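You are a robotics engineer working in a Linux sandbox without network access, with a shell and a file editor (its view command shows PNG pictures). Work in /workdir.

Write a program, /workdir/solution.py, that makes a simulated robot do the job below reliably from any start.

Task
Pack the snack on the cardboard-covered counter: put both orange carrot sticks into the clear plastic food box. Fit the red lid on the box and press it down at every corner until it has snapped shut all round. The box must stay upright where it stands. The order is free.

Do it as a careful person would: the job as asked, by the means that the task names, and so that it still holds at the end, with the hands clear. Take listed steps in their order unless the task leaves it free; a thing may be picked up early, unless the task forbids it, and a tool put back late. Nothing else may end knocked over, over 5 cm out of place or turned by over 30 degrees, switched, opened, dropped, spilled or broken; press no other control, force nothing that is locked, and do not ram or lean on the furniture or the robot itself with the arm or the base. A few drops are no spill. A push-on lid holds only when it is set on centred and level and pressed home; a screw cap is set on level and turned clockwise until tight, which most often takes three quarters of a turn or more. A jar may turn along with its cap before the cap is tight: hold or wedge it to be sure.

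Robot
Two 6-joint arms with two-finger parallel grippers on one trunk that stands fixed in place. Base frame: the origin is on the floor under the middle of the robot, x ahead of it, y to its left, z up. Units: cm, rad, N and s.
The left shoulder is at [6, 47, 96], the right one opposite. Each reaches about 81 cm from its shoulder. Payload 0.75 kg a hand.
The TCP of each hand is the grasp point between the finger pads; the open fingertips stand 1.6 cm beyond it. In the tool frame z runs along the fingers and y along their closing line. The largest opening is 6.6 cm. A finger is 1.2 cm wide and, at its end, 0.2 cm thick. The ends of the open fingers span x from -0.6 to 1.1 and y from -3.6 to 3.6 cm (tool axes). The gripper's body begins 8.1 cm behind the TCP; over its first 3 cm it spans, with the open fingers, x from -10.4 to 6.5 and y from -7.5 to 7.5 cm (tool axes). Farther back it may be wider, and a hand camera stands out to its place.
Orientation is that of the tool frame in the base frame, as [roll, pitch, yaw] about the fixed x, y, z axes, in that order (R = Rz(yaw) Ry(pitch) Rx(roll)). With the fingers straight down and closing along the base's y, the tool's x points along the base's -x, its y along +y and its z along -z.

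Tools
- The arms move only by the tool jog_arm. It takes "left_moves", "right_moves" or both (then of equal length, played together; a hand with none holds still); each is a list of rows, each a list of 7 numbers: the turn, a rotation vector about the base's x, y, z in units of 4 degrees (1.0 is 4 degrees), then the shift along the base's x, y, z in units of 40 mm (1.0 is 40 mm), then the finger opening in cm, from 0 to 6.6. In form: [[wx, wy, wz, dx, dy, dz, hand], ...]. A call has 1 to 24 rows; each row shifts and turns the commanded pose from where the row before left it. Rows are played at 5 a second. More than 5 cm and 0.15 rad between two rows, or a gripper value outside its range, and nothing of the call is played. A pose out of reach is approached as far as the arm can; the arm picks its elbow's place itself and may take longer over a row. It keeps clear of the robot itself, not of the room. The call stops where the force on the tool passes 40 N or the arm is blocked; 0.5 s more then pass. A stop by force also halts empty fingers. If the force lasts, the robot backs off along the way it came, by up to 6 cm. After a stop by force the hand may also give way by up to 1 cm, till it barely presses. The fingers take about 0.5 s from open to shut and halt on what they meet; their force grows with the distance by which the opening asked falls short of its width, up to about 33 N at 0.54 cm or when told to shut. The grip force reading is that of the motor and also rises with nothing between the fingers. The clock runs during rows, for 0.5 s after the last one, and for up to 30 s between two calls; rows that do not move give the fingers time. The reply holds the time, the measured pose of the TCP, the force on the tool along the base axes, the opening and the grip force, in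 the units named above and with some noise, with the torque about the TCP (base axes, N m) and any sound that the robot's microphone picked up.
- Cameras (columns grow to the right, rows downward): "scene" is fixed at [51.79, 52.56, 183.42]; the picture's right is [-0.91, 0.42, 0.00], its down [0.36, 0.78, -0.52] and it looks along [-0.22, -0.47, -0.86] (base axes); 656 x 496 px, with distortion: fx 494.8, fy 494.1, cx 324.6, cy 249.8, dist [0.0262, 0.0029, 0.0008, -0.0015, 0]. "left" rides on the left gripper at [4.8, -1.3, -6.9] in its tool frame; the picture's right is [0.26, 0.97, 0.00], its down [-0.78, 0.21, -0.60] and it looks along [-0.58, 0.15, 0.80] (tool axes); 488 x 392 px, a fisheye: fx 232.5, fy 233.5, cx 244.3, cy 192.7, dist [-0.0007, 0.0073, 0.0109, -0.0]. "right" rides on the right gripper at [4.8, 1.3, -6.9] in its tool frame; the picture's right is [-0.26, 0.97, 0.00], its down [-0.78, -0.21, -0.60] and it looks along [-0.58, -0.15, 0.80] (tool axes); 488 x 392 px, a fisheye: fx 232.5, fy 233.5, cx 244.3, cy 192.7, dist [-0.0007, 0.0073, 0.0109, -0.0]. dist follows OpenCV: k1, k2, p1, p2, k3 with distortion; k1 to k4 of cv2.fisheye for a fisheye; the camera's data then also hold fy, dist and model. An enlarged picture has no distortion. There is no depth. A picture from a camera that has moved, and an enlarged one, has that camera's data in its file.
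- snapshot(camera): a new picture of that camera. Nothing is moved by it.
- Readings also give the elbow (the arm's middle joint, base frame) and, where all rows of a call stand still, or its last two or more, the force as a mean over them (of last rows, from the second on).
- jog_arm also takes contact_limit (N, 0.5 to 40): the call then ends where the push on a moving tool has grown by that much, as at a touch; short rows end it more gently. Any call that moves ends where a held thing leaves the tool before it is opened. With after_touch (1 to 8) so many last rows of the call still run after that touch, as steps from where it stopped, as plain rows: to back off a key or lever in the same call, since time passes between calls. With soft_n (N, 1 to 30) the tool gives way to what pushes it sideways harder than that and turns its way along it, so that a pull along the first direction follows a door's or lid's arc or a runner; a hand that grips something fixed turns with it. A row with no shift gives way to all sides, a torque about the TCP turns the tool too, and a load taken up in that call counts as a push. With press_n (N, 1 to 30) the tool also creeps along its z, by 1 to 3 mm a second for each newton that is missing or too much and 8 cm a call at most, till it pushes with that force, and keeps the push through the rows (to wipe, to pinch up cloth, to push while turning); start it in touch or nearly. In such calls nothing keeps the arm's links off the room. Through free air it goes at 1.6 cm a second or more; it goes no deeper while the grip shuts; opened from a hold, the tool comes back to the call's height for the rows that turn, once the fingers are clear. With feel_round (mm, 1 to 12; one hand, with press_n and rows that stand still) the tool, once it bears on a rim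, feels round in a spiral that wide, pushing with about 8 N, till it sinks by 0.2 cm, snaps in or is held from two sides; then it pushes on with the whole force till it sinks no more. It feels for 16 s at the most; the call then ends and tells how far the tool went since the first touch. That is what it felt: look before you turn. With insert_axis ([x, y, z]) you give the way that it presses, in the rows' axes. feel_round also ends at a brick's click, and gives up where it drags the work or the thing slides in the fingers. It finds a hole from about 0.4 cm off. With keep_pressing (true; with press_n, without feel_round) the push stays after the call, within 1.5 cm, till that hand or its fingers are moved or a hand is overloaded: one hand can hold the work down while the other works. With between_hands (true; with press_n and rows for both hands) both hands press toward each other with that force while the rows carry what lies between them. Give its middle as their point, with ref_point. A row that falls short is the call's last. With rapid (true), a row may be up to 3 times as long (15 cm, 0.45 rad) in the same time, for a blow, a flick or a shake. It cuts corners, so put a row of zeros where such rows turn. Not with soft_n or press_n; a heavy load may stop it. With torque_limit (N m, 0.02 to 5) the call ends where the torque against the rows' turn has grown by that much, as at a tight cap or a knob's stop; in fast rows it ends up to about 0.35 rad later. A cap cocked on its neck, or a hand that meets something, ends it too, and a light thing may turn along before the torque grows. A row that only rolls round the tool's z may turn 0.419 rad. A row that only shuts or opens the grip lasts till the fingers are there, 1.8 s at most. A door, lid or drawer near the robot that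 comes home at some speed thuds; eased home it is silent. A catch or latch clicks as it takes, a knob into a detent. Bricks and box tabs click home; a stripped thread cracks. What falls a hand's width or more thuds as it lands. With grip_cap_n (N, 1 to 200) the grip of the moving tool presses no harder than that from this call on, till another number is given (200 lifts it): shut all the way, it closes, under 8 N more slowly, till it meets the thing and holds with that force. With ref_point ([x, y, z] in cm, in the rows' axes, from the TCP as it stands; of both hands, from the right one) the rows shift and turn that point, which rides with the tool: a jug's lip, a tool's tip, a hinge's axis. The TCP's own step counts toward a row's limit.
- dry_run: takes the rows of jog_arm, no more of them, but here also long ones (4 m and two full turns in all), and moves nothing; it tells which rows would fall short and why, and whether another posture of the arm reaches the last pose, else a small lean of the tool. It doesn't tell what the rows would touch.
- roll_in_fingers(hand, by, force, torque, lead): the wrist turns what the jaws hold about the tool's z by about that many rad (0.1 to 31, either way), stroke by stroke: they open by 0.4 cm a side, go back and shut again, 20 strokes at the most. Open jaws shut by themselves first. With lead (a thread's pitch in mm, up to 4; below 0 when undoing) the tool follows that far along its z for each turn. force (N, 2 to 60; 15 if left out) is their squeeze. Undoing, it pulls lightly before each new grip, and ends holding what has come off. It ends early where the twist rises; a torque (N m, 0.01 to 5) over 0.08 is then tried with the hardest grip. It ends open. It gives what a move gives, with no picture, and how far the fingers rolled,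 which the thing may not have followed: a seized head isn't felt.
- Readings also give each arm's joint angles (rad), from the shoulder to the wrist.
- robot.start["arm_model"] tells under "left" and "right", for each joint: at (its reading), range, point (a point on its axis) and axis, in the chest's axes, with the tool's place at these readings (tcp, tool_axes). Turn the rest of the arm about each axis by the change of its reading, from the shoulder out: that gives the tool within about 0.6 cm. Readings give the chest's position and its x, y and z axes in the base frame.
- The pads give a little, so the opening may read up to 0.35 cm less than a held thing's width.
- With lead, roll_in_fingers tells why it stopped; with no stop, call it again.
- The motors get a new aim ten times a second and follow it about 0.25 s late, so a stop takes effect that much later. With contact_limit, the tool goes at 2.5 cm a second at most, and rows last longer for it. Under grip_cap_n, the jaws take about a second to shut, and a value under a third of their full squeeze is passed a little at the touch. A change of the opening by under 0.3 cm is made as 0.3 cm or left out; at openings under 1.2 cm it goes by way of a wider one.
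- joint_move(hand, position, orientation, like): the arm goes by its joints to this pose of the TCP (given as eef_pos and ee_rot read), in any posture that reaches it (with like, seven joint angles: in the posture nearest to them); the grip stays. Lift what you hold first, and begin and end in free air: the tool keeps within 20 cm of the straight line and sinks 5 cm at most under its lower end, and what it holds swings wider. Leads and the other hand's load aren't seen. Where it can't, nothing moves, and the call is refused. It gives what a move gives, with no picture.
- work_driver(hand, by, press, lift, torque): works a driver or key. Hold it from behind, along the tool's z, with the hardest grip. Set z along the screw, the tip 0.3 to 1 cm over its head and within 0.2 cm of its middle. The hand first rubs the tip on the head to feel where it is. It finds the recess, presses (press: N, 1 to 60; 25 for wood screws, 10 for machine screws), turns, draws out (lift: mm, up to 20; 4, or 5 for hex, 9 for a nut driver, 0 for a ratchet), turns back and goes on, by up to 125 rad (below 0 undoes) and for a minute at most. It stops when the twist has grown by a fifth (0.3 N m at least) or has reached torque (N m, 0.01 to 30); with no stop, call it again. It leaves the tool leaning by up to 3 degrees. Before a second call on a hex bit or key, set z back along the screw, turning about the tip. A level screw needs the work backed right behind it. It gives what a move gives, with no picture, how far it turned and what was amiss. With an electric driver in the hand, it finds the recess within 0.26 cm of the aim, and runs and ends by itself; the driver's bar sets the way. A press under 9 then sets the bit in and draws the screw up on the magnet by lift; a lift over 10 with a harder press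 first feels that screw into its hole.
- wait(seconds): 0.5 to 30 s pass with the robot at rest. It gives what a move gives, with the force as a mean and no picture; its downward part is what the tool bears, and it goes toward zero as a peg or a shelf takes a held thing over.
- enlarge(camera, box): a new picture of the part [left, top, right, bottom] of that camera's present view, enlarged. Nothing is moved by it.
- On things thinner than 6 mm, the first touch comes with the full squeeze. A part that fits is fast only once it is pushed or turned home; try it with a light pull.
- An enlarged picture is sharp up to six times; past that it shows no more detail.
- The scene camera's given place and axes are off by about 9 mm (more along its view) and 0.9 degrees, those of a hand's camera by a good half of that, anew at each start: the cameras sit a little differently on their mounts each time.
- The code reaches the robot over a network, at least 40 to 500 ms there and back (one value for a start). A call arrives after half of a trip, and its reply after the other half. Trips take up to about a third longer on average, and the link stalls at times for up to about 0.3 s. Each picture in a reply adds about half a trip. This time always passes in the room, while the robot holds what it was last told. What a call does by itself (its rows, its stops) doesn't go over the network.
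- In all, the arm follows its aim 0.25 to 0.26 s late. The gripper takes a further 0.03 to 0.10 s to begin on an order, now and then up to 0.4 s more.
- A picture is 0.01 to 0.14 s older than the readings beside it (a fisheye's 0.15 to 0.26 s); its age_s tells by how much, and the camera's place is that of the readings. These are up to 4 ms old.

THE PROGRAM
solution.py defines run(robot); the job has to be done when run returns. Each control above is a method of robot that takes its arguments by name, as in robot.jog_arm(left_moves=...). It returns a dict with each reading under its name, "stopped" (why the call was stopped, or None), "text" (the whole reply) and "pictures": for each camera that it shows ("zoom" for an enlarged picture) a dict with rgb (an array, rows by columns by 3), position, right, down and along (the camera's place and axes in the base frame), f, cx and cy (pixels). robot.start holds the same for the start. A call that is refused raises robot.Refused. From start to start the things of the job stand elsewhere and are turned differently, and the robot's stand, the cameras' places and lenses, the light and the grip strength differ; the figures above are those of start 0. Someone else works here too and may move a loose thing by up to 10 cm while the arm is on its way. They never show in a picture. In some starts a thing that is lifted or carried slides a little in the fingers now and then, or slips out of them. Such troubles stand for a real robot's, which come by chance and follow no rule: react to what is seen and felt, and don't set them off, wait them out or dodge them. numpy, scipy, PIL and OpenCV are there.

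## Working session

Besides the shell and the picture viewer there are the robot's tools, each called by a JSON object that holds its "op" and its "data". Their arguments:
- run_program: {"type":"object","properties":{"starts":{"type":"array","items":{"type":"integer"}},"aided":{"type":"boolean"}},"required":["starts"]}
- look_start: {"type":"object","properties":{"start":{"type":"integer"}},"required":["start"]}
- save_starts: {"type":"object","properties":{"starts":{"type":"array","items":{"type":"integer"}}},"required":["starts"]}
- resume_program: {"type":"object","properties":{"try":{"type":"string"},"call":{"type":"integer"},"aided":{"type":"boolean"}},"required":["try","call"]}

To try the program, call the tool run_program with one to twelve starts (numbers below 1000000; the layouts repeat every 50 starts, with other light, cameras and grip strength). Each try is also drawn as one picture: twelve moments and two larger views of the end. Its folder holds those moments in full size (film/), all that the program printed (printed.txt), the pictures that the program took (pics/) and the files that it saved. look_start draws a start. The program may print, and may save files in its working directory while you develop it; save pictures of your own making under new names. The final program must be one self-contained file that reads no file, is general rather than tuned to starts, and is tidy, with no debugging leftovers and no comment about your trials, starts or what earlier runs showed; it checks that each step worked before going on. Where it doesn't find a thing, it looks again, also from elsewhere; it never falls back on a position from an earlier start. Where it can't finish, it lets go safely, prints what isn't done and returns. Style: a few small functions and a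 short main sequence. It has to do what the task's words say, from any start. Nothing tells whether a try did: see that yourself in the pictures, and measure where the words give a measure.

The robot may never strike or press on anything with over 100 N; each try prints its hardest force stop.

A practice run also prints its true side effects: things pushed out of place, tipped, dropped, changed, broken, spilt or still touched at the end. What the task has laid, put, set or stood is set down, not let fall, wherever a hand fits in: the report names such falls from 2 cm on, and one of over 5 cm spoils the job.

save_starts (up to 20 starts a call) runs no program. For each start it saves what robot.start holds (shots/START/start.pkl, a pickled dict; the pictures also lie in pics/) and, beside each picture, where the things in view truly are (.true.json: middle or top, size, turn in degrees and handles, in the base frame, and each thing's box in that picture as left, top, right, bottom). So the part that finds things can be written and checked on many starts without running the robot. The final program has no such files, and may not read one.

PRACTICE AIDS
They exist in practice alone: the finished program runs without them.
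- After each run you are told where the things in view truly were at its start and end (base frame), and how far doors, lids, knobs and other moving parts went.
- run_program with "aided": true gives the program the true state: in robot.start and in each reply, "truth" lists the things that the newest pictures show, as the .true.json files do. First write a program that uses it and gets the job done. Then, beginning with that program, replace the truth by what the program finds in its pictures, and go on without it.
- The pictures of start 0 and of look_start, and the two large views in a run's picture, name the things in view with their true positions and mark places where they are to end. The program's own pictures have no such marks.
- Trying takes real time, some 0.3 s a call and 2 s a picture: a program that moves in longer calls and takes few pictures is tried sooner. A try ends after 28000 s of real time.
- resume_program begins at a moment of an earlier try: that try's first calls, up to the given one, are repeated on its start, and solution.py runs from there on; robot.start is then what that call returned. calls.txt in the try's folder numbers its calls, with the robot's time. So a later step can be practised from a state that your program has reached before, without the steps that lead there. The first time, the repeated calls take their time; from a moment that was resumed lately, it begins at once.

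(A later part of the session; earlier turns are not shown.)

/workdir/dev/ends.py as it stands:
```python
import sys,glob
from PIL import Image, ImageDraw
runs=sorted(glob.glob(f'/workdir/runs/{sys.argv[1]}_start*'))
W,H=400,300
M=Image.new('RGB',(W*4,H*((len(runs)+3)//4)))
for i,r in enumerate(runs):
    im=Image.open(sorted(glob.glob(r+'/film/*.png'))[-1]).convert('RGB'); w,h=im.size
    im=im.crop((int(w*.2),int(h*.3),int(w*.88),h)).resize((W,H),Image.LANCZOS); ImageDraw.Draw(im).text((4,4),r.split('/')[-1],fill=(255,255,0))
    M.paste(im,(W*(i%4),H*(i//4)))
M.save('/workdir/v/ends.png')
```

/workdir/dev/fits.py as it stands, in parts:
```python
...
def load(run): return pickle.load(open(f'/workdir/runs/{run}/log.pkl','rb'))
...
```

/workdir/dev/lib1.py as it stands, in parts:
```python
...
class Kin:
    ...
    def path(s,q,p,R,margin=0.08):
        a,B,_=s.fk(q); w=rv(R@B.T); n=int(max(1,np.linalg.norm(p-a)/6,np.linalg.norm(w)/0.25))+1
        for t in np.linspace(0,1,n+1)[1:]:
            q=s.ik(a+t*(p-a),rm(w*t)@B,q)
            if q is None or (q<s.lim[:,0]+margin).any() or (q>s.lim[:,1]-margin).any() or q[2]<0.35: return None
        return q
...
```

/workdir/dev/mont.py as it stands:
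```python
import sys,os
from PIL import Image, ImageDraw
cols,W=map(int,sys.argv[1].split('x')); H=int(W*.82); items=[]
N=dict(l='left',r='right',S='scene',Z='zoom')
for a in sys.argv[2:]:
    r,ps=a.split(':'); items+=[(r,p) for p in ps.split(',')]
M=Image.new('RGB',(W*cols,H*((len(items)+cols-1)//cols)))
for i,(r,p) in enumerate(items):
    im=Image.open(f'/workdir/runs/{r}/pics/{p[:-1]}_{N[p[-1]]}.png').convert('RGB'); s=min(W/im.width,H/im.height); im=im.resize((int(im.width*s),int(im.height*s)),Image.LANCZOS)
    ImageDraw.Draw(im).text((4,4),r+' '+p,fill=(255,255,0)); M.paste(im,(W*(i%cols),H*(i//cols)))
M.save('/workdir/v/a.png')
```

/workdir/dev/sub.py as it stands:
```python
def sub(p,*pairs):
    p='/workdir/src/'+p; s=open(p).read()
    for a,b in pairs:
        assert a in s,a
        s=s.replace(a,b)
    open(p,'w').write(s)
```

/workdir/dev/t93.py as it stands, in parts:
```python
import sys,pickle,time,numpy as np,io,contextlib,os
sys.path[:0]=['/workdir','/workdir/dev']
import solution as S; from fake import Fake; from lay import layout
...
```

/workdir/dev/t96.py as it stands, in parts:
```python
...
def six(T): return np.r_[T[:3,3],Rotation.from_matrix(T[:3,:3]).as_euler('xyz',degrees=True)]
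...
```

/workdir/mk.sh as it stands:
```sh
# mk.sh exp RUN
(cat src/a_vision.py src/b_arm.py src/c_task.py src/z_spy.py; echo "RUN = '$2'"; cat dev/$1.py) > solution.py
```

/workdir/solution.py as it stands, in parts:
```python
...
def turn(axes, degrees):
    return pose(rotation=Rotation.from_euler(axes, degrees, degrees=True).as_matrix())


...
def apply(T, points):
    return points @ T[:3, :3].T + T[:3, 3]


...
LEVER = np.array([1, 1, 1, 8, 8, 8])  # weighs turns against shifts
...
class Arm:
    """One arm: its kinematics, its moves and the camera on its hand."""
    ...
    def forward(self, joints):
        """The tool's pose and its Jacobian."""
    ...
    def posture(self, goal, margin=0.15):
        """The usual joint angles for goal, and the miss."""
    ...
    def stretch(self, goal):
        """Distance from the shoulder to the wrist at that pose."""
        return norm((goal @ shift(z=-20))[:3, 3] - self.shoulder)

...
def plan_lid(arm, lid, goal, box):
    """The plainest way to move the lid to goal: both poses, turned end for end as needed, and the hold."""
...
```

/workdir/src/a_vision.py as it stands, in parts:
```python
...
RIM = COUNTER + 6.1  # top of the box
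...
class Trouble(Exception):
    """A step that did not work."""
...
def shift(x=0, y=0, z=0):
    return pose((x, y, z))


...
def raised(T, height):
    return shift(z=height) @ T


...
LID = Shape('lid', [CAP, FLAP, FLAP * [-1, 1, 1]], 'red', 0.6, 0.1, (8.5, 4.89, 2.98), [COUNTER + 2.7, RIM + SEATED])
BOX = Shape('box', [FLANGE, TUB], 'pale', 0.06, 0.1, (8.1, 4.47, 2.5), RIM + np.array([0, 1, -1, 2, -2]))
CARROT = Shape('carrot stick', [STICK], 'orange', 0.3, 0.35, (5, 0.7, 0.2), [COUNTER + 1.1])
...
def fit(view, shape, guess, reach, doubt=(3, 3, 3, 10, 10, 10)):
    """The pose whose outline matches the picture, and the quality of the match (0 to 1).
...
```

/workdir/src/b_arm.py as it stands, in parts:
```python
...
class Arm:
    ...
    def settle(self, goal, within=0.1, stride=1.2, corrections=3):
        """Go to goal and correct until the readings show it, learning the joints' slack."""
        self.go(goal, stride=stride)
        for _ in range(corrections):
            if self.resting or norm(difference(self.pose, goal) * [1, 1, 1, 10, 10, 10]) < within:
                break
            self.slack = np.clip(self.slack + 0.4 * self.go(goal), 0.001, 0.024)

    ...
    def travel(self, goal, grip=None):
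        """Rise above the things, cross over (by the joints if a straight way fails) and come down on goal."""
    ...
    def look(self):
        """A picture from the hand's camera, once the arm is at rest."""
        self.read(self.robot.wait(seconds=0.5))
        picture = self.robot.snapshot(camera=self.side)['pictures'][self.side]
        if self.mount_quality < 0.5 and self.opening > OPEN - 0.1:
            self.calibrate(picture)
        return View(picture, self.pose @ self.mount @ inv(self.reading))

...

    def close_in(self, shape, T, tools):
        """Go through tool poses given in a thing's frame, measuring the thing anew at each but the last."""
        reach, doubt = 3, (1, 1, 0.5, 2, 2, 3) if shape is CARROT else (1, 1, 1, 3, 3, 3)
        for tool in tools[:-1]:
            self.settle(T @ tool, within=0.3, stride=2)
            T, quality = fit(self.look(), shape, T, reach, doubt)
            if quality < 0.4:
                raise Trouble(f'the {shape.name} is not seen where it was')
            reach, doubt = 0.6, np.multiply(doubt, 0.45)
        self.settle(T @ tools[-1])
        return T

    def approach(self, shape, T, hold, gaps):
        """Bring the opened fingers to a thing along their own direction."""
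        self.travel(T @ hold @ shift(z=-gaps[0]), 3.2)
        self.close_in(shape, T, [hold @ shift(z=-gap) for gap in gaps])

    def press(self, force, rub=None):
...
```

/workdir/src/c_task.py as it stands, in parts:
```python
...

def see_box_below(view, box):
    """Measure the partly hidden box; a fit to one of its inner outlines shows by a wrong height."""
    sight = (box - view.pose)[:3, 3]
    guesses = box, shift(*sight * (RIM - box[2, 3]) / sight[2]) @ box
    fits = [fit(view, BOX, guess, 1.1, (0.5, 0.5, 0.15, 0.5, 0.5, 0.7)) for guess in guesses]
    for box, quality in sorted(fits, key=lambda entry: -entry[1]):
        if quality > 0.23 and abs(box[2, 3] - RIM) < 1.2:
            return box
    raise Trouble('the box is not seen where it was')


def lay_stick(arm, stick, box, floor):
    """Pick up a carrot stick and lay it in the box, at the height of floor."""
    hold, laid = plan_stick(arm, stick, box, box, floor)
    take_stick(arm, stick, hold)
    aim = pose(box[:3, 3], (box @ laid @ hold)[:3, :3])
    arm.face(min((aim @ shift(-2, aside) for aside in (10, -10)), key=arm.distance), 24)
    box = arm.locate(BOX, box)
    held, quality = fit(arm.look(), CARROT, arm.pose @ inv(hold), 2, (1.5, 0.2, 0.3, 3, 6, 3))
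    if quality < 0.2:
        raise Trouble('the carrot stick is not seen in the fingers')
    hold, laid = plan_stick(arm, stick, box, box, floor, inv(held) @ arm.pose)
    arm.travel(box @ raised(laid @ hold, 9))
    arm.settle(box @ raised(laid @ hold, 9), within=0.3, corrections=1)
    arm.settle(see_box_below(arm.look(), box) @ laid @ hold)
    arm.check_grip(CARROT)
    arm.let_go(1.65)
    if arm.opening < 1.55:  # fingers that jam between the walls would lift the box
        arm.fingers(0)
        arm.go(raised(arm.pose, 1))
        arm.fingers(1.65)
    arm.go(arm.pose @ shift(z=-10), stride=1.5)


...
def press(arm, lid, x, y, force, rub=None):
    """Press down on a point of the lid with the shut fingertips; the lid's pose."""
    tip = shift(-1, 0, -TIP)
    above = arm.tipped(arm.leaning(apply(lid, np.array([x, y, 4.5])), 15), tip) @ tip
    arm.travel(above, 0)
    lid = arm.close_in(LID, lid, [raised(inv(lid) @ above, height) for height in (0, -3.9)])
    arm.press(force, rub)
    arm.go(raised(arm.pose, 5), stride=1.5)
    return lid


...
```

```bash
cd /workdir; cat dev/t98.py; echo ------; cat dev/t99.py; echo -----; cat dev/sub.py; python3 dev/ends.py 057
```

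```text
from t96 import *
import glob,pickle,os
from multiprocessing import Pool
def job(d):
    out=[]; rng=np.random.default_rng(1)
    for e in pickle.load(open(d+'/log.pkl','rb')):
        if e[0]=='fit' and e[1]=='red' and e[2]['reach']==3 and tuple(e[2]['doubt'])==(1,1,1,3,3,3):
            v=S.View(e[2]['pictures'][0]); v.pose=e[2]['poses'][0]; G=e[2]['guess']; T0,q0=e[3]
            row=[G[2,3]>97, *(T0-G)[:3,3], q0]
            for P in (G, S.shift(*rng.normal(0,.7,3)*[1,1,.5])@G@S.turn('z',rng.normal(0,3))):
                for reach,dd in ((3,(1,1,1,3,3,3)),(1.2,(1,1,1,3,3,3)),(3,(1,1,.25,1.5,1.5,3))):
                    T,q=S.fit(v,S.LID,P,reach,dd); row+=[np.linalg.norm((T-T0)[:3,3]),q]
            out.append(row)
    return out
if __name__=='__main__':
    D=[d for d in sorted(glob.glob('/workdir/runs/05[034]_start*')) if os.path.exists(d+'/log.pkl')]
    R=np.array([r for o in Pool(2).map(job,D) for r in o]); np.save('/tmp/t98.npy',R)
    for on in (1,0):
        A=R[R[:,0]==on]; print('on box' if on else 'counter',len(A),'|dz| pct',np.percentile(abs(A[:,3]),[50,90,99,100]),'dxy',np.percentile(np.hypot(A[:,1],A[:,2]),[50,90,99,100]),'q',np.percentile(A[:,4],[0,5,50]))
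        for k,o in (('as is',5),('perturbed',11)):
            E,Q=A[:,o:o+6:2],A[:,o+1:o+6:2]; i=np.arange(len(A))
            print(' ',k,'bad>0.6',(E>.6).sum(0),'best of 0,1:',(E[i,Q[:,:2].argmax(1)]>.6).sum(),'best of 1,2:',(E[i,1+Q[:,1:].argmax(1)]>.6).sum(),'max',E.max(0))
            for r in A[(E>.6).any(1)][:8]: print('     ',r[1:5],r[o:o+6])
------
from t96 import *
import glob,pickle,os
from numpy.linalg import inv
RINGP=np.vstack([np.linspace(a,b,8,endpoint=False) for a,b in zip(*(lambda H:(H,np.roll(H,-1,0)))(S.block((-7.5,7.5),(-4.2,4.2),[0])[[0,1,3,2]]))])
def vis(v,box,d):
    return np.mean(~np.isnan(S.sample(v.colour['pale'],v.pixels(S.apply(box,RINGP)-d)[None])))
def row(v,box):
    away=box[:3,3]-[6,47 if v.picture['position'][1]>-10 else -47,0]; away[2]=0; away/=np.linalg.norm(away)
    return [vis(v,box,np.array(d)) for d in ((0,0,0),(0,0,5),-4*away,-4*away+[0,0,4],-7*away+[0,0,4])]
for n in ('057','120','179','234','289','343'):
    v=S.View(pic('057_start426',n+'_left')); print('426',n,np.array(row(v,S.shift(44.5,-3.2,S.RIM)@S.turn('z',3))))
R=[]
for d in sorted(glob.glob('/workdir/runs/05[34]_start*')):
    F=[e for e in pickle.load(open(d+'/log.pkl','rb')) if e[0]=='fit' and e[1]=='pale' and e[2]['reach']==1.1]
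    for a,b in zip(F[::2],F[1::2]):
        e=max(a,b,key=lambda e:e[3][1]); v=S.View(e[2]['pictures'][0]); v.pose=e[2]['poses'][0]
        R.append([e[3][1],*row(v,e[3][0])])
R=np.array(R); print(R[R[:,0].argsort()][:12]); print(R.mean(0),R.min(0))
-----
def sub(p,*pairs):
    p='/workdir/src/'+p; s=open(p).read()
    for a,b in pairs:
        assert a in s,a
        s=s.replace(a,b)
    open(p,'w').write(s)
```

View /workdir/v/ends.png

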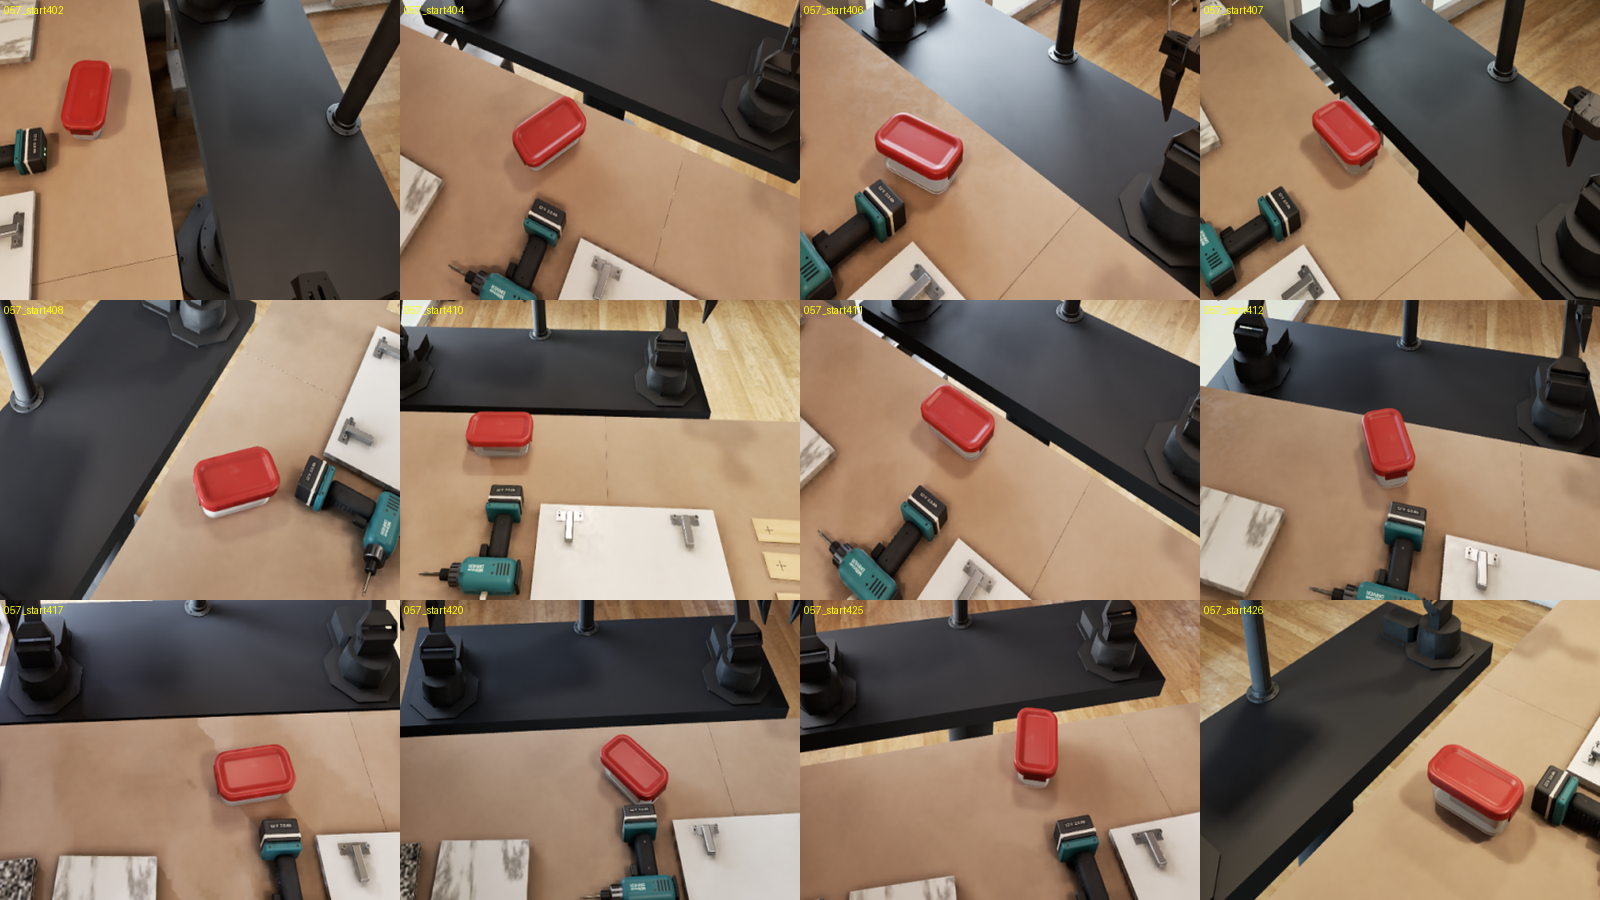

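```bash
cd /workdir/dev; cat > /tmp/e1.py <<'EOF'
import sys; sys.path.insert(0,'/workdir/dev')
from sub import sub
sub('b_arm.py',
("""    def close_in(self, shape, T, tools):
        \"\"\"Go through tool poses given in a thing's frame, measuring the thing anew at each but the last.\"\"\"
        reach, doubt = 3, (1, 1, 0.5, 2, 2, 3) if shape is CARROT else (1, 1, 1, 3, 3, 3)
        for tool in tools[:-1]:
            self.settle(T @ tool, within=0.3, stride=2)
            T, quality = fit(self.look(), shape, T, reach, doubt)
            if quality < 0.4:
                raise Trouble(f'the {shape.name} is not seen where it was')
            reach, doubt = 0.6, np.multiply(doubt, 0.45)
""",
"""    def close_in(self, shape, T, tools, doubt):
        \"\"\"Go through tool poses given in a thing's frame, measuring the thing anew at each but the last.\"\"\"
        reaches = [3, 1.2]  # a wide search can be drawn off by glare
        for tool in tools[:-1]:
            self.settle(T @ tool, within=0.3, stride=2)
            view = self.look()
            T, quality = max((fit(view, shape, T, reach, doubt) for reach in reaches), key=lambda result: result[1])
            if quality < 0.4:
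                raise Trouble(f'the {shape.name} is not seen where it was')
            reaches, doubt = [0.6], np.multiply(doubt, 0.45)
"""),
("""        self.close_in(shape, T, [hold @ shift(z=-gap) for gap in gaps])
""",
"""        doubt = (1, 1, 0.5, 2, 2, 3) if shape is CARROT else (1, 1, 1, 3, 3, 3)
        self.close_in(shape, T, [hold @ shift(z=-gap) for gap in gaps], doubt)
"""))
sub('c_task.py',
("""    lid = arm.close_in(LID, lid, [raised(inv(lid) @ above, height) for height in (0, -3.9)])
""",
"""    tools = [raised(inv(lid) @ above, height) for height in (0, -3.9)]
    lid = arm.close_in(LID, lid, tools, (1, 1, 0.25, 1.5, 1.5, 3))
"""),
("""def see_box_below(view, box):
    \"\"\"Measure the partly hidden box; a fit to one of its inner outlines shows by a wrong height.\"\"\"
    sight = (box - view.pose)[:3, 3]
    guesses = box, shift(*sight * (RIM - box[2, 3]) / sight[2]) @ box
    fits = [fit(view, BOX, guess, 1.1, (0.5, 0.5, 0.15, 0.5, 0.5, 0.7)) for guess in guesses]
    for box, quality in sorted(fits, key=lambda entry: -entry[1]):
        if quality > 0.23 and abs(box[2, 3] - RIM) < 1.2:
            return box
    raise Trouble('the box is not seen where it was')
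""",
"""def see_box_below(arm, box, tool):
    \"\"\"Measure the partly hidden box from above a pose of the tool in it, from higher up if need be.\"\"\"
    arm.travel(box @ raised(tool, 9))
    for height in (9, 14):
        arm.settle(box @ raised(tool, height), within=0.3, corrections=1)
        view = arm.look()
        sight = (box - view.pose)[:3, 3]
        guesses = box, shift(*sight * (RIM - box[2, 3]) / sight[2]) @ box
        fits = [fit(view, BOX, guess, 1.1, (0.5, 0.5, 0.15, 0.5, 0.5, 0.7)) for guess in guesses]
        for seen, quality in sorted(fits, key=lambda result: -result[1]):
            if quality > 0.23 and abs(seen[2, 3] - RIM) < 1.2:  # a fit to an inner outline shows by a wrong height
                return seen
    raise Trouble('the box is not seen where it was')
"""),
("""    arm.travel(box @ raised(laid @ hold, 9))
    arm.settle(box @ raised(laid @ hold, 9), within=0.3, corrections=1)
    arm.settle(see_box_below(arm.look(), box) @ laid @ hold)
""",
"""    arm.settle(see_box_below(arm, box, laid @ hold) @ laid @ hold)
"""),
("tries=9","tries=12"))
EOF
python3 /tmp/e1.py; cd ..; cat src/a_vision.py src/b_arm.py src/c_task.py > solution.py; awk 'length>120' solution.py; time python3 dev/fake.py 0 | tail -5; cat dev/t97.py
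```

```text
Done: both carrot sticks are in the box, and the lid has snapped shut.
2 3.0646770000457764
from t96 import *
run='057_start420'; T=S.shift(45.3,4.3,98.4)@S.turn('z',57); ims=[]
v=S.View(pic(run,'190_left')); T=S.sightings(v,S.LID,T[:2,3],(13,13))[0][0]; print(six(T))
for n in ('195','208','219'):
    v=S.View(pic(run,n+'_left')); G=T
    for reach,d in ((1.5,(1,1,.2,1,1,3)),(3,(1,1,.2,1,1,3)),(1.5,(1,1,1,3,3,3)),(3,(1,1,1,3,3,3))):
        T,q=S.fit(v,S.LID,G,reach,d); print(n,reach,d,six(T),round(q,2))
    ims.append(overlay(v,S.LID,T,im=overlay(v,S.LID,G,(0,0,255)))[:300])
Image.fromarray(np.vstack(ims)).save('/workdir/v/a.png')
real	0m3.645s
user	0m3.667s
sys	0m0.165s
```

{"op": "run_program", "data": {"starts": [426,420], "aided": false}}

```text
start 426: the program ran to its end; ended at 943 s after 439 calls; force stops 11, the hardest at 51 N; side effects: none; picture: runs/059_start426/film.png
truly, at the start (base frame, cm): carrot stick middle [36.8, 14.4, 92.0], turned 46.0 degrees; food box middle [44.5, -3.7, 94.5], turned -177.0 degrees; carrot stick middle [39.1, 27.6, 92.0], turned -116.0 degrees; countertop sample middle [43.0, -63.5, 94.5], turned -90.0 degrees; countertop sample middle [43.0, -63.6, 92.5], turned -92.0 degrees; lid middle [36.0, -22.0, 93.3], turned -90.0 degrees; countertop sample middle [43.1, -76.1, 94.5], turned -90.0 degrees; battery pack middle [56.9, 6.0, 94.1], turned -90.0 degrees; countertop sample middle [43.1, -76.2, 92.5], turned -87.0 degrees; outer right hinge screw middle [59.7, 18.6, 94.6], slid to 0.0 (shut 0.0, open 1.2); inner right hinge screw middle [59.7, 23.4, 94.6], slid to 0.0 (shut 0.0, open 1.2); right door hinge middle [61.8, 21.0, 93.8], slid to -0.0 (shut 0.0, open 0.8); quartz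 offcut middle [67.0, -54.0, 92.5], turned -87.0 degrees
truly, at the end (base frame, cm): carrot stick middle [45.2, -4.5, 92.4], turned 6.0 degrees; food box middle [43.9, -2.4, 94.5], turned 179.0 degrees; carrot stick middle [44.8, -2.9, 92.4], turned -172.0 degrees; countertop sample middle [43.0, -63.5, 94.5], turned -90.0 degrees; countertop sample middle [43.0, -63.6, 92.5], turned -92.0 degrees; lid middle [33.2, -19.7, 92.8], turned -38.0 degrees; countertop sample middle [43.1, -76.1, 94.5], turned -90.0 degrees; countertop sample middle [43.1, -76.2, 92.5], turned -87.0 degrees
truly, parts that move: outer right hinge screw slides from 0 (shut) to 12 (open) mm: 0 at the start, 0 to 0 on the way, 0 at the end; inner right hinge screw slides from 0 (shut) to 12 (open) mm: 0 at the start, 0 to 0 on the way, 0 at the end; right door hinge slides from 0 (shut) to 8 (open) mm: -0 at the start, -0 to -0 on the way, -0 at the end; cordless driver trigger slides from 0 (shut) to 8 (open) mm: -0 at the start, -0 to -0 on the way, -0 at the end; driver bit turns from 0 (shut) to 360 (open) degrees: -0 at the start, -0 to -0 on the way, -0 at the end; inner left hinge screw slides from 0 (shut) to 12 (open) mm: 0 at the start, 0 to 0 on the way, 0 at the end; left door hinge slides from 0 (shut) to 8 (open) mm: -0 at the start, -0 to -0 on the way, -0 at the end; distance meter clear button slides from 0 (shut) to 3 (open) mm: -0 at the start, -0 to -0 on the way, -0 at the end
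A step has failed: the right arm was stopped: stopped in row 4 (right hand): the held thing left the tool; the commanded pose is now the measured one.
A step has failed: the right arm was stopped: stopped in row 3 (right hand): the force on the tool passed its limit at 40 N (the readings are from after the stop); the commanded pose is now the measured one.
A step has failed: the right arm was stopped: stopped in row 2 (right hand): the force on the tool passed its limit at 50 N (the readings are from after the stop); the commanded pose is now the measured one.
A step has failed: the right arm was stopped: stopped in row 2 (right hand): the force on the tool passed its limit at 50 N (the readings are from after the stop); the commanded pose is now the measured one.
A step has failed: the right arm was stopped: stopped in row 2 (right hand): the force on the tool passed its limit at 50 N (the readings are from after the stop); the commanded pose is now the measured one.
A step has failed: the right arm was stopped: stopped in row 2 (right hand): the force on the tool passed its limit at 40 N (the readings are from after the stop); the commanded pose is now the measured one.
A step has failed: the right arm was stopped: stopped in row 2 (right hand): the force on the tool passed its limit at 42 N (the readings are from after the stop); the commanded pose is now the measured one.
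A step has failed: the right arm was stopped: stopped in row 3 (right hand): the force on the tool passed its limit at 46 N (the readings are from after the stop); the commanded pose is now the measured one.
A step has failed: the right arm was stopped: stopped in row 2 (right hand): the force on the tool passed its limit at 51 N (the readings are from after the stop); the commanded pose is now the measured one.
A step has failed: the right arm was stopped: stopped in row 2 (right hand): the force on the tool passed its limit at 40 N (the readings are from after the stop); the commanded pose is now the measured one.
A step has failed: the right arm was stopped: stopped in row 2 (right hand): the force on the tool passed its limit at 40 N (the readings are from after the stop); the commanded pose is now the measured one.
A step has failed: the right arm was stopped: stopped in row 2 (right hand): the force on the tool passed its limit at 40 N (the readings are from after the stop); the commanded pose is now the measured one.
Not done: the lid is not shut on the box.

start 420: the program ran to its end; ended at 447 s after 214 calls; force stops 0; side effects: none; picture: runs/059_start420/film.png
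truly, at the start (base frame, cm): carrot stick middle [46.9, 25.9, 92.0], turned -146.0 degrees; food box middle [45.3, 4.3, 94.5], turned -123.0 degrees; carrot stick middle [37.6, 23.6, 92.0], turned -72.0 degrees; countertop sample middle [43.0, -63.5, 94.5], turned -90.0 degrees; countertop sample middle [43.0, -63.6, 92.5], turned -92.0 degrees; lid middle [36.0, -22.0, 93.3], turned -90.0 degrees; outer right hinge screw middle [59.7, 18.6, 94.6], slid to 0.0 (shut 0.0, open 1.2); inner right hinge screw middle [59.7, 23.4, 94.6], slid to 0.0 (shut 0.0, open 1.2); battery pack middle [56.9, 6.0, 94.1], turned -90.0 degrees; right door hinge middle [61.8, 21.0, 93.8], slid to -0.0 (shut 0.0, open 0.8); countertop sample middle [43.1, -76.1, 94.5], turned -90.0 degrees; countertop sample middle [43.1, -76.2, 92.5], turned -87.0 degrees; inner left hinge screw middle [59.7, 44.6, 94.6], slid to 0.0 (shut 0.0, open 1.2); quartz offcut middle [67.0, -54.0, 92.5], turned -87.0 degrees
truly, at the end (base frame, cm): carrot stick middle [46.3, 4.2, 92.4], turned 60.0 degrees; food box middle [45.1, 4.8, 94.5], turned -122.0 degrees; carrot stick middle [44.7, 4.9, 92.5], turned -118.0 degrees; countertop sample middle [43.0, -63.5, 94.5], turned -90.0 degrees; countertop sample middle [43.0, -63.6, 92.5], turned -92.0 degrees; countertop sample middle [43.1, -76.1, 94.5], turned -90.0 degrees; countertop sample middle [43.1, -76.2, 92.5], turned -87.0 degrees
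truly, parts that move: outer right hinge screw slides from 0 (shut) to 12 (open) mm: 0 at the start, 0 to 0 on the way, 0 at the end; inner right hinge screw slides from 0 (shut) to 12 (open) mm: 0 at the start, 0 to 0 on the way, 0 at the end; right door hinge slides from 0 (shut) to 8 (open) mm: -0 at the start, -0 to -0 on the way, -0 at the end; inner left hinge screw slides from 0 (shut) to 12 (open) mm: 0 at the start, 0 to 0 on the way, 0 at the end; cordless driver trigger slides from 0 (shut) to 8 (open) mm: -0 at the start, -0 to -0 on the way, -0 at the end; driver bit turns from 0 (shut) to 360 (open) degrees: -0 at the start, -0 to -0 on the way, -0 at the end; left door hinge slides from 0 (shut) to 8 (open) mm: -0 at the start, -0 to -0 on the way, -0 at the end; outer left hinge screw slides from 0 (shut) to 12 (open) mm: 0 at the start, 0 to 0 on the way, 0 at the end
Done: both carrot sticks are in the box, and the lid has snapped shut.
```

View /workdir/runs/059_start426/film.png

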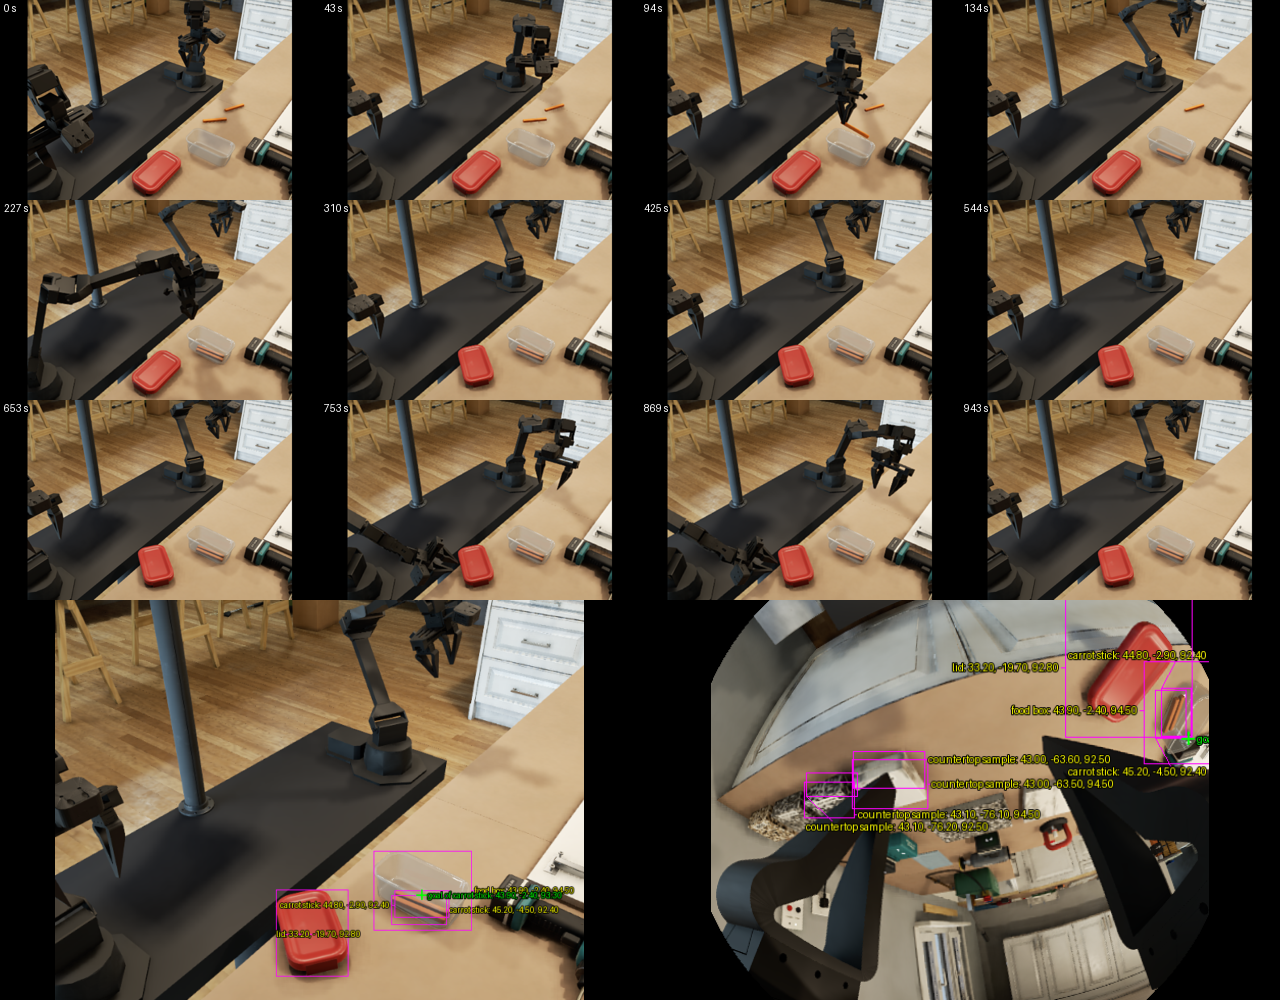

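```bash
cd /workdir; ls runs/059_start426 runs/059_start426/pics | tr '\n' ' ' | cut -c1-2500; echo; sed -n 120,215p runs/059_start426/calls.txt | cut -c1-200
```

```text
runs/059_start426: calls.txt film film.png pics printed.txt solution.py  runs/059_start426/pics: 000_left.json 000_left.png 000_right.json 000_right.png 000_scene.json 000_scene.png 003_scene.json 003_scene.png 007_right.json 007_right.png 010_right.json 010_right.png 012_scene.json 012_scene.png 016_left.json 016_left.png 020_left.json 020_left.png 025_left.json 025_left.png 029_left.json 029_left.png 044_left.json 044_left.png 047_left.json 047_left.png 053_left.json 053_left.png 058_left.json 058_left.png 073_right.json 073_right.png 076_right.json 076_right.png 078_scene.json 078_scene.png 081_left.json 081_left.png 085_left.json 085_left.png 090_left.json 090_left.png 093_left.json 093_left.png 107_left.json 107_left.png 110_left.json 110_left.png 115_left.json 115_left.png 128_right.json 128_right.png 131_right.json 131_right.png 133_scene.json 133_scene.png 136_right.json 136_right.png 140_left.json 140_left.png 142_left.json 142_left.png 143_zoom.json 143_zoom.png 152_right.json 152_right.png 159_right.json 159_right.png 165_right.json 165_right.png 177_scene.json 177_scene.png 180_right.json 180_right.png 183_right.json 183_right.png 188_left.json 188_left.png 191_left.json 191_left.png 192_zoom.json 192_zoom.png 197_right.json 197_right.png 200_right.json 200_right.png 208_scene.json 208_scene.png 211_right.json 211_right.png 214_right.json 214_right.png 218_left.json 218_left.png 220_left.json 220_left.png 221_zoom.json 221_zoom.png 225_right.json 225_right.png 228_right.json 228_right.png 235_scene.json 235_scene.png 238_right.json 238_right.png 241_right.json 241_right.png 245_left.json 245_left.png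 247_left.json 247_left.png 248_zoom.json 248_zoom.png 253_right.json 253_right.png 256_right.json 256_right.png 263_scene.json 263_scene.png 266_right.json 266_right.png 269_right.json 269_right.png 273_left.json 273_left.png 276_left.json 276_left.png 277_zoom.json 277_zoom.png 282_right.json 282_right.png 285_right.json 285_right.png 293_scene.json 293_scene.png 296_right.json 296_right.png 299_right.json 299_right.png 302_left.json 302_left.png 304_left.json 304_left.png 305_zoom.json 305_zoom.png 310_right.json 310_right.png 314_right.json 314_right.png 320_scene.json 320_scene.png 323_right.json 323_right.png 326_right.json 326_right.png 329_left.json 329_left.png 331_left.json 331_left.png 332_zoom.json 332_zoom.png 338_right.json 338_right.png 345_scene.json 345_scene.png 348_right.json 348_right.png 351_right.json 351_right.png 355_left.jso

120 268.3 s jog_arm
121 269.4 s jog_arm
122 270.6 s jog_arm
123 271.7 s jog_arm
124 272.9 s wait
125 273.2 s snapshot
126 275.0 s jog_arm
127 276.4 s jog_arm
128 277.8 s jog_arm
129 279.1 s jog_arm
130 280.4 s wait
131 280.6 s snapshot
132 282.4 s jog_arm
133 283.8 s jog_arm
134 285.1 s jog_arm
135 286.5 s jog_arm
136 287.7 s wait
137 288.1 s snapshot
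138 290.3 s jog_arm
139 291.6 s jog_arm
140 293.0 s jog_arm
141 294.3 s jog_arm
142 295.9 s jog_arm
143 297.4 s jog_arm
144 299.7 s jog_arm
145 305.3 s jog_arm
146 310.1 s jog_arm
147 310.3 s snapshot
148 315.9 s jog_arm
149 317.2 s wait
150 317.4 s snapshot
151 325.3 s jog_arm
152 326.5 s wait
153 326.7 s snapshot
154 333.8 s jog_arm
155 335.1 s jog_arm
156 336.3 s wait
157 336.6 s snapshot
158 344.4 s wait
159 344.7 s snapshot
160 345.1 s enlarge
161 351.0 s jog_arm
162 352.3 s jog_arm
163 353.5 s jog_arm
164 354.7 s wait
165 355.0 s snapshot
166 356.9 s jog_arm
167 358.1 s wait
168 358.4 s snapshot
169 360.0 s jog_arm
170 365.6 s jog_arm
171 366.8 s jog_arm
172 368.4 s jog_arm
173 370.0 s jog_arm
174 374.1 s jog_arm
175 374.4 s snapshot
176 379.4 s jog_arm
177 380.6 s wait
178 380.9 s snapshot
179 387.3 s jog_arm
180 388.6 s wait
181 388.8 s snapshot
182 393.2 s jog_arm
183 394.5 s wait
184 394.7 s snapshot
185 400.8 s wait
186 401.0 s snapshot
187 401.4 s enlarge
188 406.9 s jog_arm
189 408.1 s jog_arm
190 409.3 s wait
191 409.6 s snapshot
192 411.4 s jog_arm
193 412.6 s wait
194 412.9 s snapshot
195 414.4 s jog_arm
196 417.8 s jog_arm
197 419.5 s jog_arm
198 421.1 s jog_arm
199 425.2 s jog_arm
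200 425.5 s snapshot
201 431.0 s jog_arm
202 432.2 s wait
203 432.5 s snapshot
204 439.3 s jog_arm
205 440.5 s wait
206 440.8 s snapshot
207 447.6 s jog_arm
208 448.9 s wait
209 449.2 s snapshot
210 455.0 s wait
211 455.2 s snapshot
212 455.6 s enlarge
213 461.5 s jog_arm
214 462.4 s jog_arm
215 463.6 s jog_arm
```

```bash
cd /workdir; ls runs/059_start426/film; cat dev/t96.py; python3 - <<'EOF'
from PIL import Image
import glob
F=sorted(glob.glob('/workdir/runs/059_start426/film/*'))
ims=[Image.open(f).convert('RGB') for f in F[9:11]]
print(ims[0].size)
W=Image.new('RGB',(sum(i.width for i in ims),ims[0].height)); x=0
for i in ims: W.paste(i,(x,0)); x+=i.width
W.save('/workdir/v/a.png')
EOF
python3 - <<'EOF'
import json
for n in ('197','200','225','228','253','256','338'):
    p=json.load(open(f'/workdir/runs/059_start426/pics/{n}_right.json')); print(n,p['position'],p['along'])
EOF
```

```text
00_0s.png
01_43s.png
02_94s.png
03_134s.png
04_227s.png
05_310s.png
06_425s.png
07_544s.png
08_653s.png
09_753s.png
10_869s.png
11_943s.png
import sys,json,numpy as np,cv2
sys.path.insert(0,'/workdir')
import final_v2 as S
from PIL import Image
from scipy.spatial.transform import Rotation
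np.set_printoptions(precision=2,suppress=True,linewidth=200)
def six(T): return np.r_[T[:3,3],Rotation.from_matrix(T[:3,:3]).as_euler('xyz',degrees=True)]
def pic(run,name):
    p=json.load(open(f'/workdir/runs/{run}/pics/{name}.json')); p['rgb']=np.array(Image.open(f'/workdir/runs/{run}/pics/{name}.png').convert('RGB')); return p
def overlay(v,shape,T,col=(0,255,0),im=None):
    im=cv2.resize(v.picture['rgb'],None,fx=1.5,fy=1.5) if im is None else im
    for u in v.pixels(S.apply(T,S.outline(shape,np.linalg.inv(v.pose)@T,shape is S.BOX)[0])): cv2.circle(im,tuple(int(x) for x in u*1.5),1,col,-1)
    return im
if __name__=='__main__':
    rng=np.random.default_rng(0); ims=[]
    for n in ('057','120','179','234','289','343'):
        v=S.View(pic('057_start426',n+'_left')); box=S.shift(44.5,-3.7,S.RIM)@S.turn('z',3)
        R=[S.fit(v,S.BOX,S.shift(*rng.normal(0,.8,3)*[1,1,.5])@box,1.1,(1,1,.5,3,3,3)) for _ in range(12)]
        R.sort(key=lambda e:-e[1]); print(n,v.pose[:3,3],[(six(T),round(q,2)) for T,q in R[:2]])
        ims.append(overlay(v,S.BOX,R[0][0])[:400,:480])
    Image.fromarray(np.vstack([np.hstack(ims[:3]),np.hstack(ims[3:])])).save('/workdir/v/a.png')
(640, 400)
197 [19.41, -30.29, 102.0] [0.8392, 0.1272, -0.5287]
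200 [20.61, -25.99, 98.0] [0.8693, 0.123, -0.4788]
225 [19.64, -30.35, 102.03] [0.8377, 0.1276, -0.5309]
228 [20.92, -26.04, 98.1] [0.8703, 0.1178, -0.4783]
253 [19.6, -30.28, 102.12] [0.8356, 0.1219, -0.5356]
256 [20.9, -26.03, 98.1] [0.8709, 0.1244, -0.4754]
338 [19.44, -30.3, 102.11] [0.834, 0.1275, -0.5369]
```

View /workdir/v/a.png

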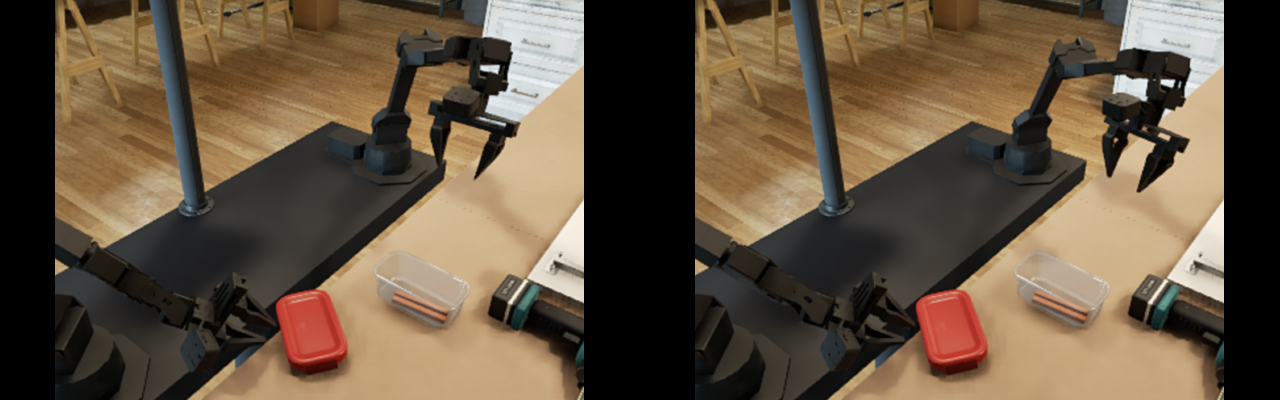

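```bash
cd /workdir; cat dev/fake.py | head -60; cat > dev/t100.py <<'EOF'
import sys,pickle,numpy as np,glob
sys.path.insert(0,'/workdir')
import solution as S
from t96 import six,pic
np.set_printoptions(precision=2,suppress=True,linewidth=200)
class R: start=pickle.load(open(sorted(glob.glob('/workdir/shots/*/start.pkl'))[0],'rb'))
arm=S.Arm(R,'right')
print('limits',arm.limits.tolist(),'zero',arm.zero)
box=S.shift(43.9,-2.4,S.RIM)@S.turn('z',179)
for name,lid in (('usual',S.shift(36,-22,94.2)@S.turn('z',-90)),('slipped',S.shift(33.2,-19.7,94.2)@S.turn('z',-38))):
    l,b,hold=S.plan_lid(arm,lid,box,box)
    print(name,six(l),six(b),six(hold))
    for gap in (7,2.5,1,0):
        T=l@hold@S.shift(z=-gap); q,m=arm.posture(T); body=S.apply(T,S.BODY); low=body[body[:,2].argmin()]
        J=arm.forward(q)[1]
        print('  gap',gap,T[:3,3],'q',q,round(m,2),'stretch',round(arm.stretch(T),1),'low',low,'cam',S.apply(T,np.array([4.8,1.3,-6.9])),'sv',np.linalg.svd(J*S.LEVER[:,None])[1][-1].round(2))
EOF
cd dev; python3 t100.py
```

```text
"""kinematic stand-in, only to catch coding errors"""
import pickle,sys,json,numpy as np,os,time
sys.path.insert(0,'/workdir')
import solution as S
class Fake:
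    class Refused(Exception): pass
    def __init__(s,n):
        s.start=pickle.load(open(f'/workdir/shots/{n}/start.pkl','rb')); s.start['truth']=s.T=json.load(open(f'/workdir/shots/{n}/pics/000_scene.true.json'))['things']; s.r=dict(s.start); s.r['t']=0
        if hasattr(S,'Spy'): S.Spy(s)
        s.A={k:S.Arm(s,k) for k in('left','right')}; s.shut=0
        for A in s.A.values(): A.limits[[2,4],0]=.03,-1.8
    def jog_arm(s,**k):
        s.r=dict(s.r); s.r['text']='heard: snap' if 'press_n' in k else ''; s.r['t']+=.5
        for side,A in s.A.items():
            for row in k.get(side+'_moves',[]):
                v=np.r_[np.array(row[3:6])*4,np.radians(row[:3])*4]; assert np.linalg.norm(v[:3])<5 and np.linalg.norm(v[3:])<.15; s.r['t']+=.2
                A.reading=S.moved(A.reading,v); A.joints,m=A.solve(A.reading,A.joints,0)
                if m>1: print('! miss',m,A.joints)
                s.shut+=row[6]==1.65 and s.r[side+'_opening']<1.6
                s.r[side+'_eef_pos']=A.reading[:3,3]; s.r[side+'_ee_rot']=S.Rotation.from_matrix(A.reading[:3,:3]).as_euler('xyz'); s.r[side+'_joint angles']=np.insert(A.joints,2,0); s.r[side+'_opening']=max(row[6],1.1 if s.shut<2 else 1.9)
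        return s.r
    def snapshot(s,**k): return dict(pictures=s.start['pictures'],text='')
    def enlarge(s,**k): return dict(pictures=dict(zoom=s.start['pictures']['scene']),text='')
    def wait(s,**k): return s.r
if __name__=='__main__':
    os.chdir('/tmp'); F=Fake(int(sys.argv[1]))
    def sight(v,sh,mid,half):
        L=[t for t in F.T if t['name']=={'box':'food box'}.get(sh.name,sh.name)]
        if sh is S.CARROT: L=L[F.shut:]
        return [(S.shift(*t['centre'][:2],t['centre'][2]+t['size'][2]/2)@S.turn('z',t['yaw']),.9) for t in L] if not(sh is S.LID and abs(mid[1]-L[0]['centre'][1])>10 and half[0]<20) else [(S.shift(*mid,98.4)@S.turn('z',[t for t in F.T if t['name']=='food box'][0]['yaw']),.9)]
    S.sightings=sight; S.sticks_in=lambda v,b:F.shut
    if hasattr(S,'_fit'): S._fit=lambda v,sh,g,r,d:(g,1.)
    else: S.fit=lambda v,sh,g,r,d=0:(g,1.)
    t=time.time(); S.run(F); print(F.shut, time.time()-t)
limits [[-3.05433, 3.05433], [-1.81514, 1.22173], [0.6, 3.10669], [-3.05433, 3.05433], [0.05, 2.19911], [-3.05433, 3.05433]] zero [ 0.   -0.34  1.58 -0.    1.9  -0.  ]
usual [ 36.  -22.   94.2   0.    0.   90. ] [43.9 -2.4 97.6  0.   0.  -1. ] [ -0.3   -5.31   0.03 123.64  16.41 156.99]
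  gap 7 [ 46.25 -25.58  97.95] q [ 0.21  0.77  0.96  0.79  2.05 -0.95] 0.41 stretch 57.1 low [ 55.16 -32.47  95.27] cam [ 48.53 -33.06 101.3 ] sv 3.64
  gap 2.5 [ 43.08 -23.47  95.56] q [ 0.27  0.72  1.13  0.77  1.96 -1.01] 0.0 stretch 54.1 low [ 51.99 -30.36  92.88] cam [ 45.36 -30.95  98.9 ] sv 4.2
  gap 1 [ 42.02 -22.77  94.76] q [ 0.29  0.7   1.2   0.76  1.92 -1.03] 0.0 stretch 53.1 low [ 50.93 -29.66  92.08] cam [ 44.3  -30.24  98.11] sv 4.36
  gap 0 [ 41.31 -22.3   94.23] q [ 0.3   0.69  1.24  0.76  1.89 -1.04] 0.0 stretch 52.5 low [ 50.23 -29.19  91.55] cam [ 43.6  -29.77  97.58] sv 4.45
slipped [ 33.2 -19.7  94.2   0.    0.  -38. ] [43.9 -2.4 97.6  0.   0.  -1. ] [   0.5    -5.09   -0.14  127.      0.   -180.  ]
  gap 7 [ 27.02 -28.42  98.27] q [ 0.49 -0.69  2.7   0.94  0.41  0.41] 0.0 stretch 19.1 low [ 23.02 -39.23  97.15] cam [ 20.33 -29.19 103.46] sv 1.16
  gap 2.5 [ 29.23 -25.59  95.56] q [ 0.58 -0.46  2.67  1.46  0.26 -0.08] 0.0 stretch 19.8 low [ 25.23 -36.4   94.44] cam [ 22.54 -26.36 100.75] sv 0.86
  gap 1 [ 29.97 -24.65  94.66] q [ 0.6  -0.38  2.66  1.71  0.24 -0.33] 0.0 stretch 20.2 low [ 25.97 -35.45  93.54] cam [ 23.28 -25.42  99.85] sv 0.79
  gap 0 [ 30.46 -24.02  94.06] q [ 0.62 -0.33  2.64  1.87  0.24 -0.49] 0.0 stretch 20.6 low [ 26.46 -34.83  92.94] cam [ 23.77 -24.79  99.25] sv 0.78
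```

```bash
cd /workdir; python3 dev/mont.py 3x500 059_start426:165r,180r,183r,197r,200r,228r 2>&1 | tail -2; sed -n 160,175p runs/059_start426/calls.txt; grep -n "def " dev/mont.py | head
```

```text
160 345.1 s enlarge
161 351.0 s jog_arm
162 352.3 s jog_arm
163 353.5 s jog_arm
164 354.7 s wait
165 355.0 s snapshot
166 356.9 s jog_arm
167 358.1 s wait
168 358.4 s snapshot
169 360.0 s jog_arm
170 365.6 s jog_arm
171 366.8 s jog_arm
172 368.4 s jog_arm
173 370.0 s jog_arm
174 374.1 s jog_arm
175 374.4 s snapshot
```

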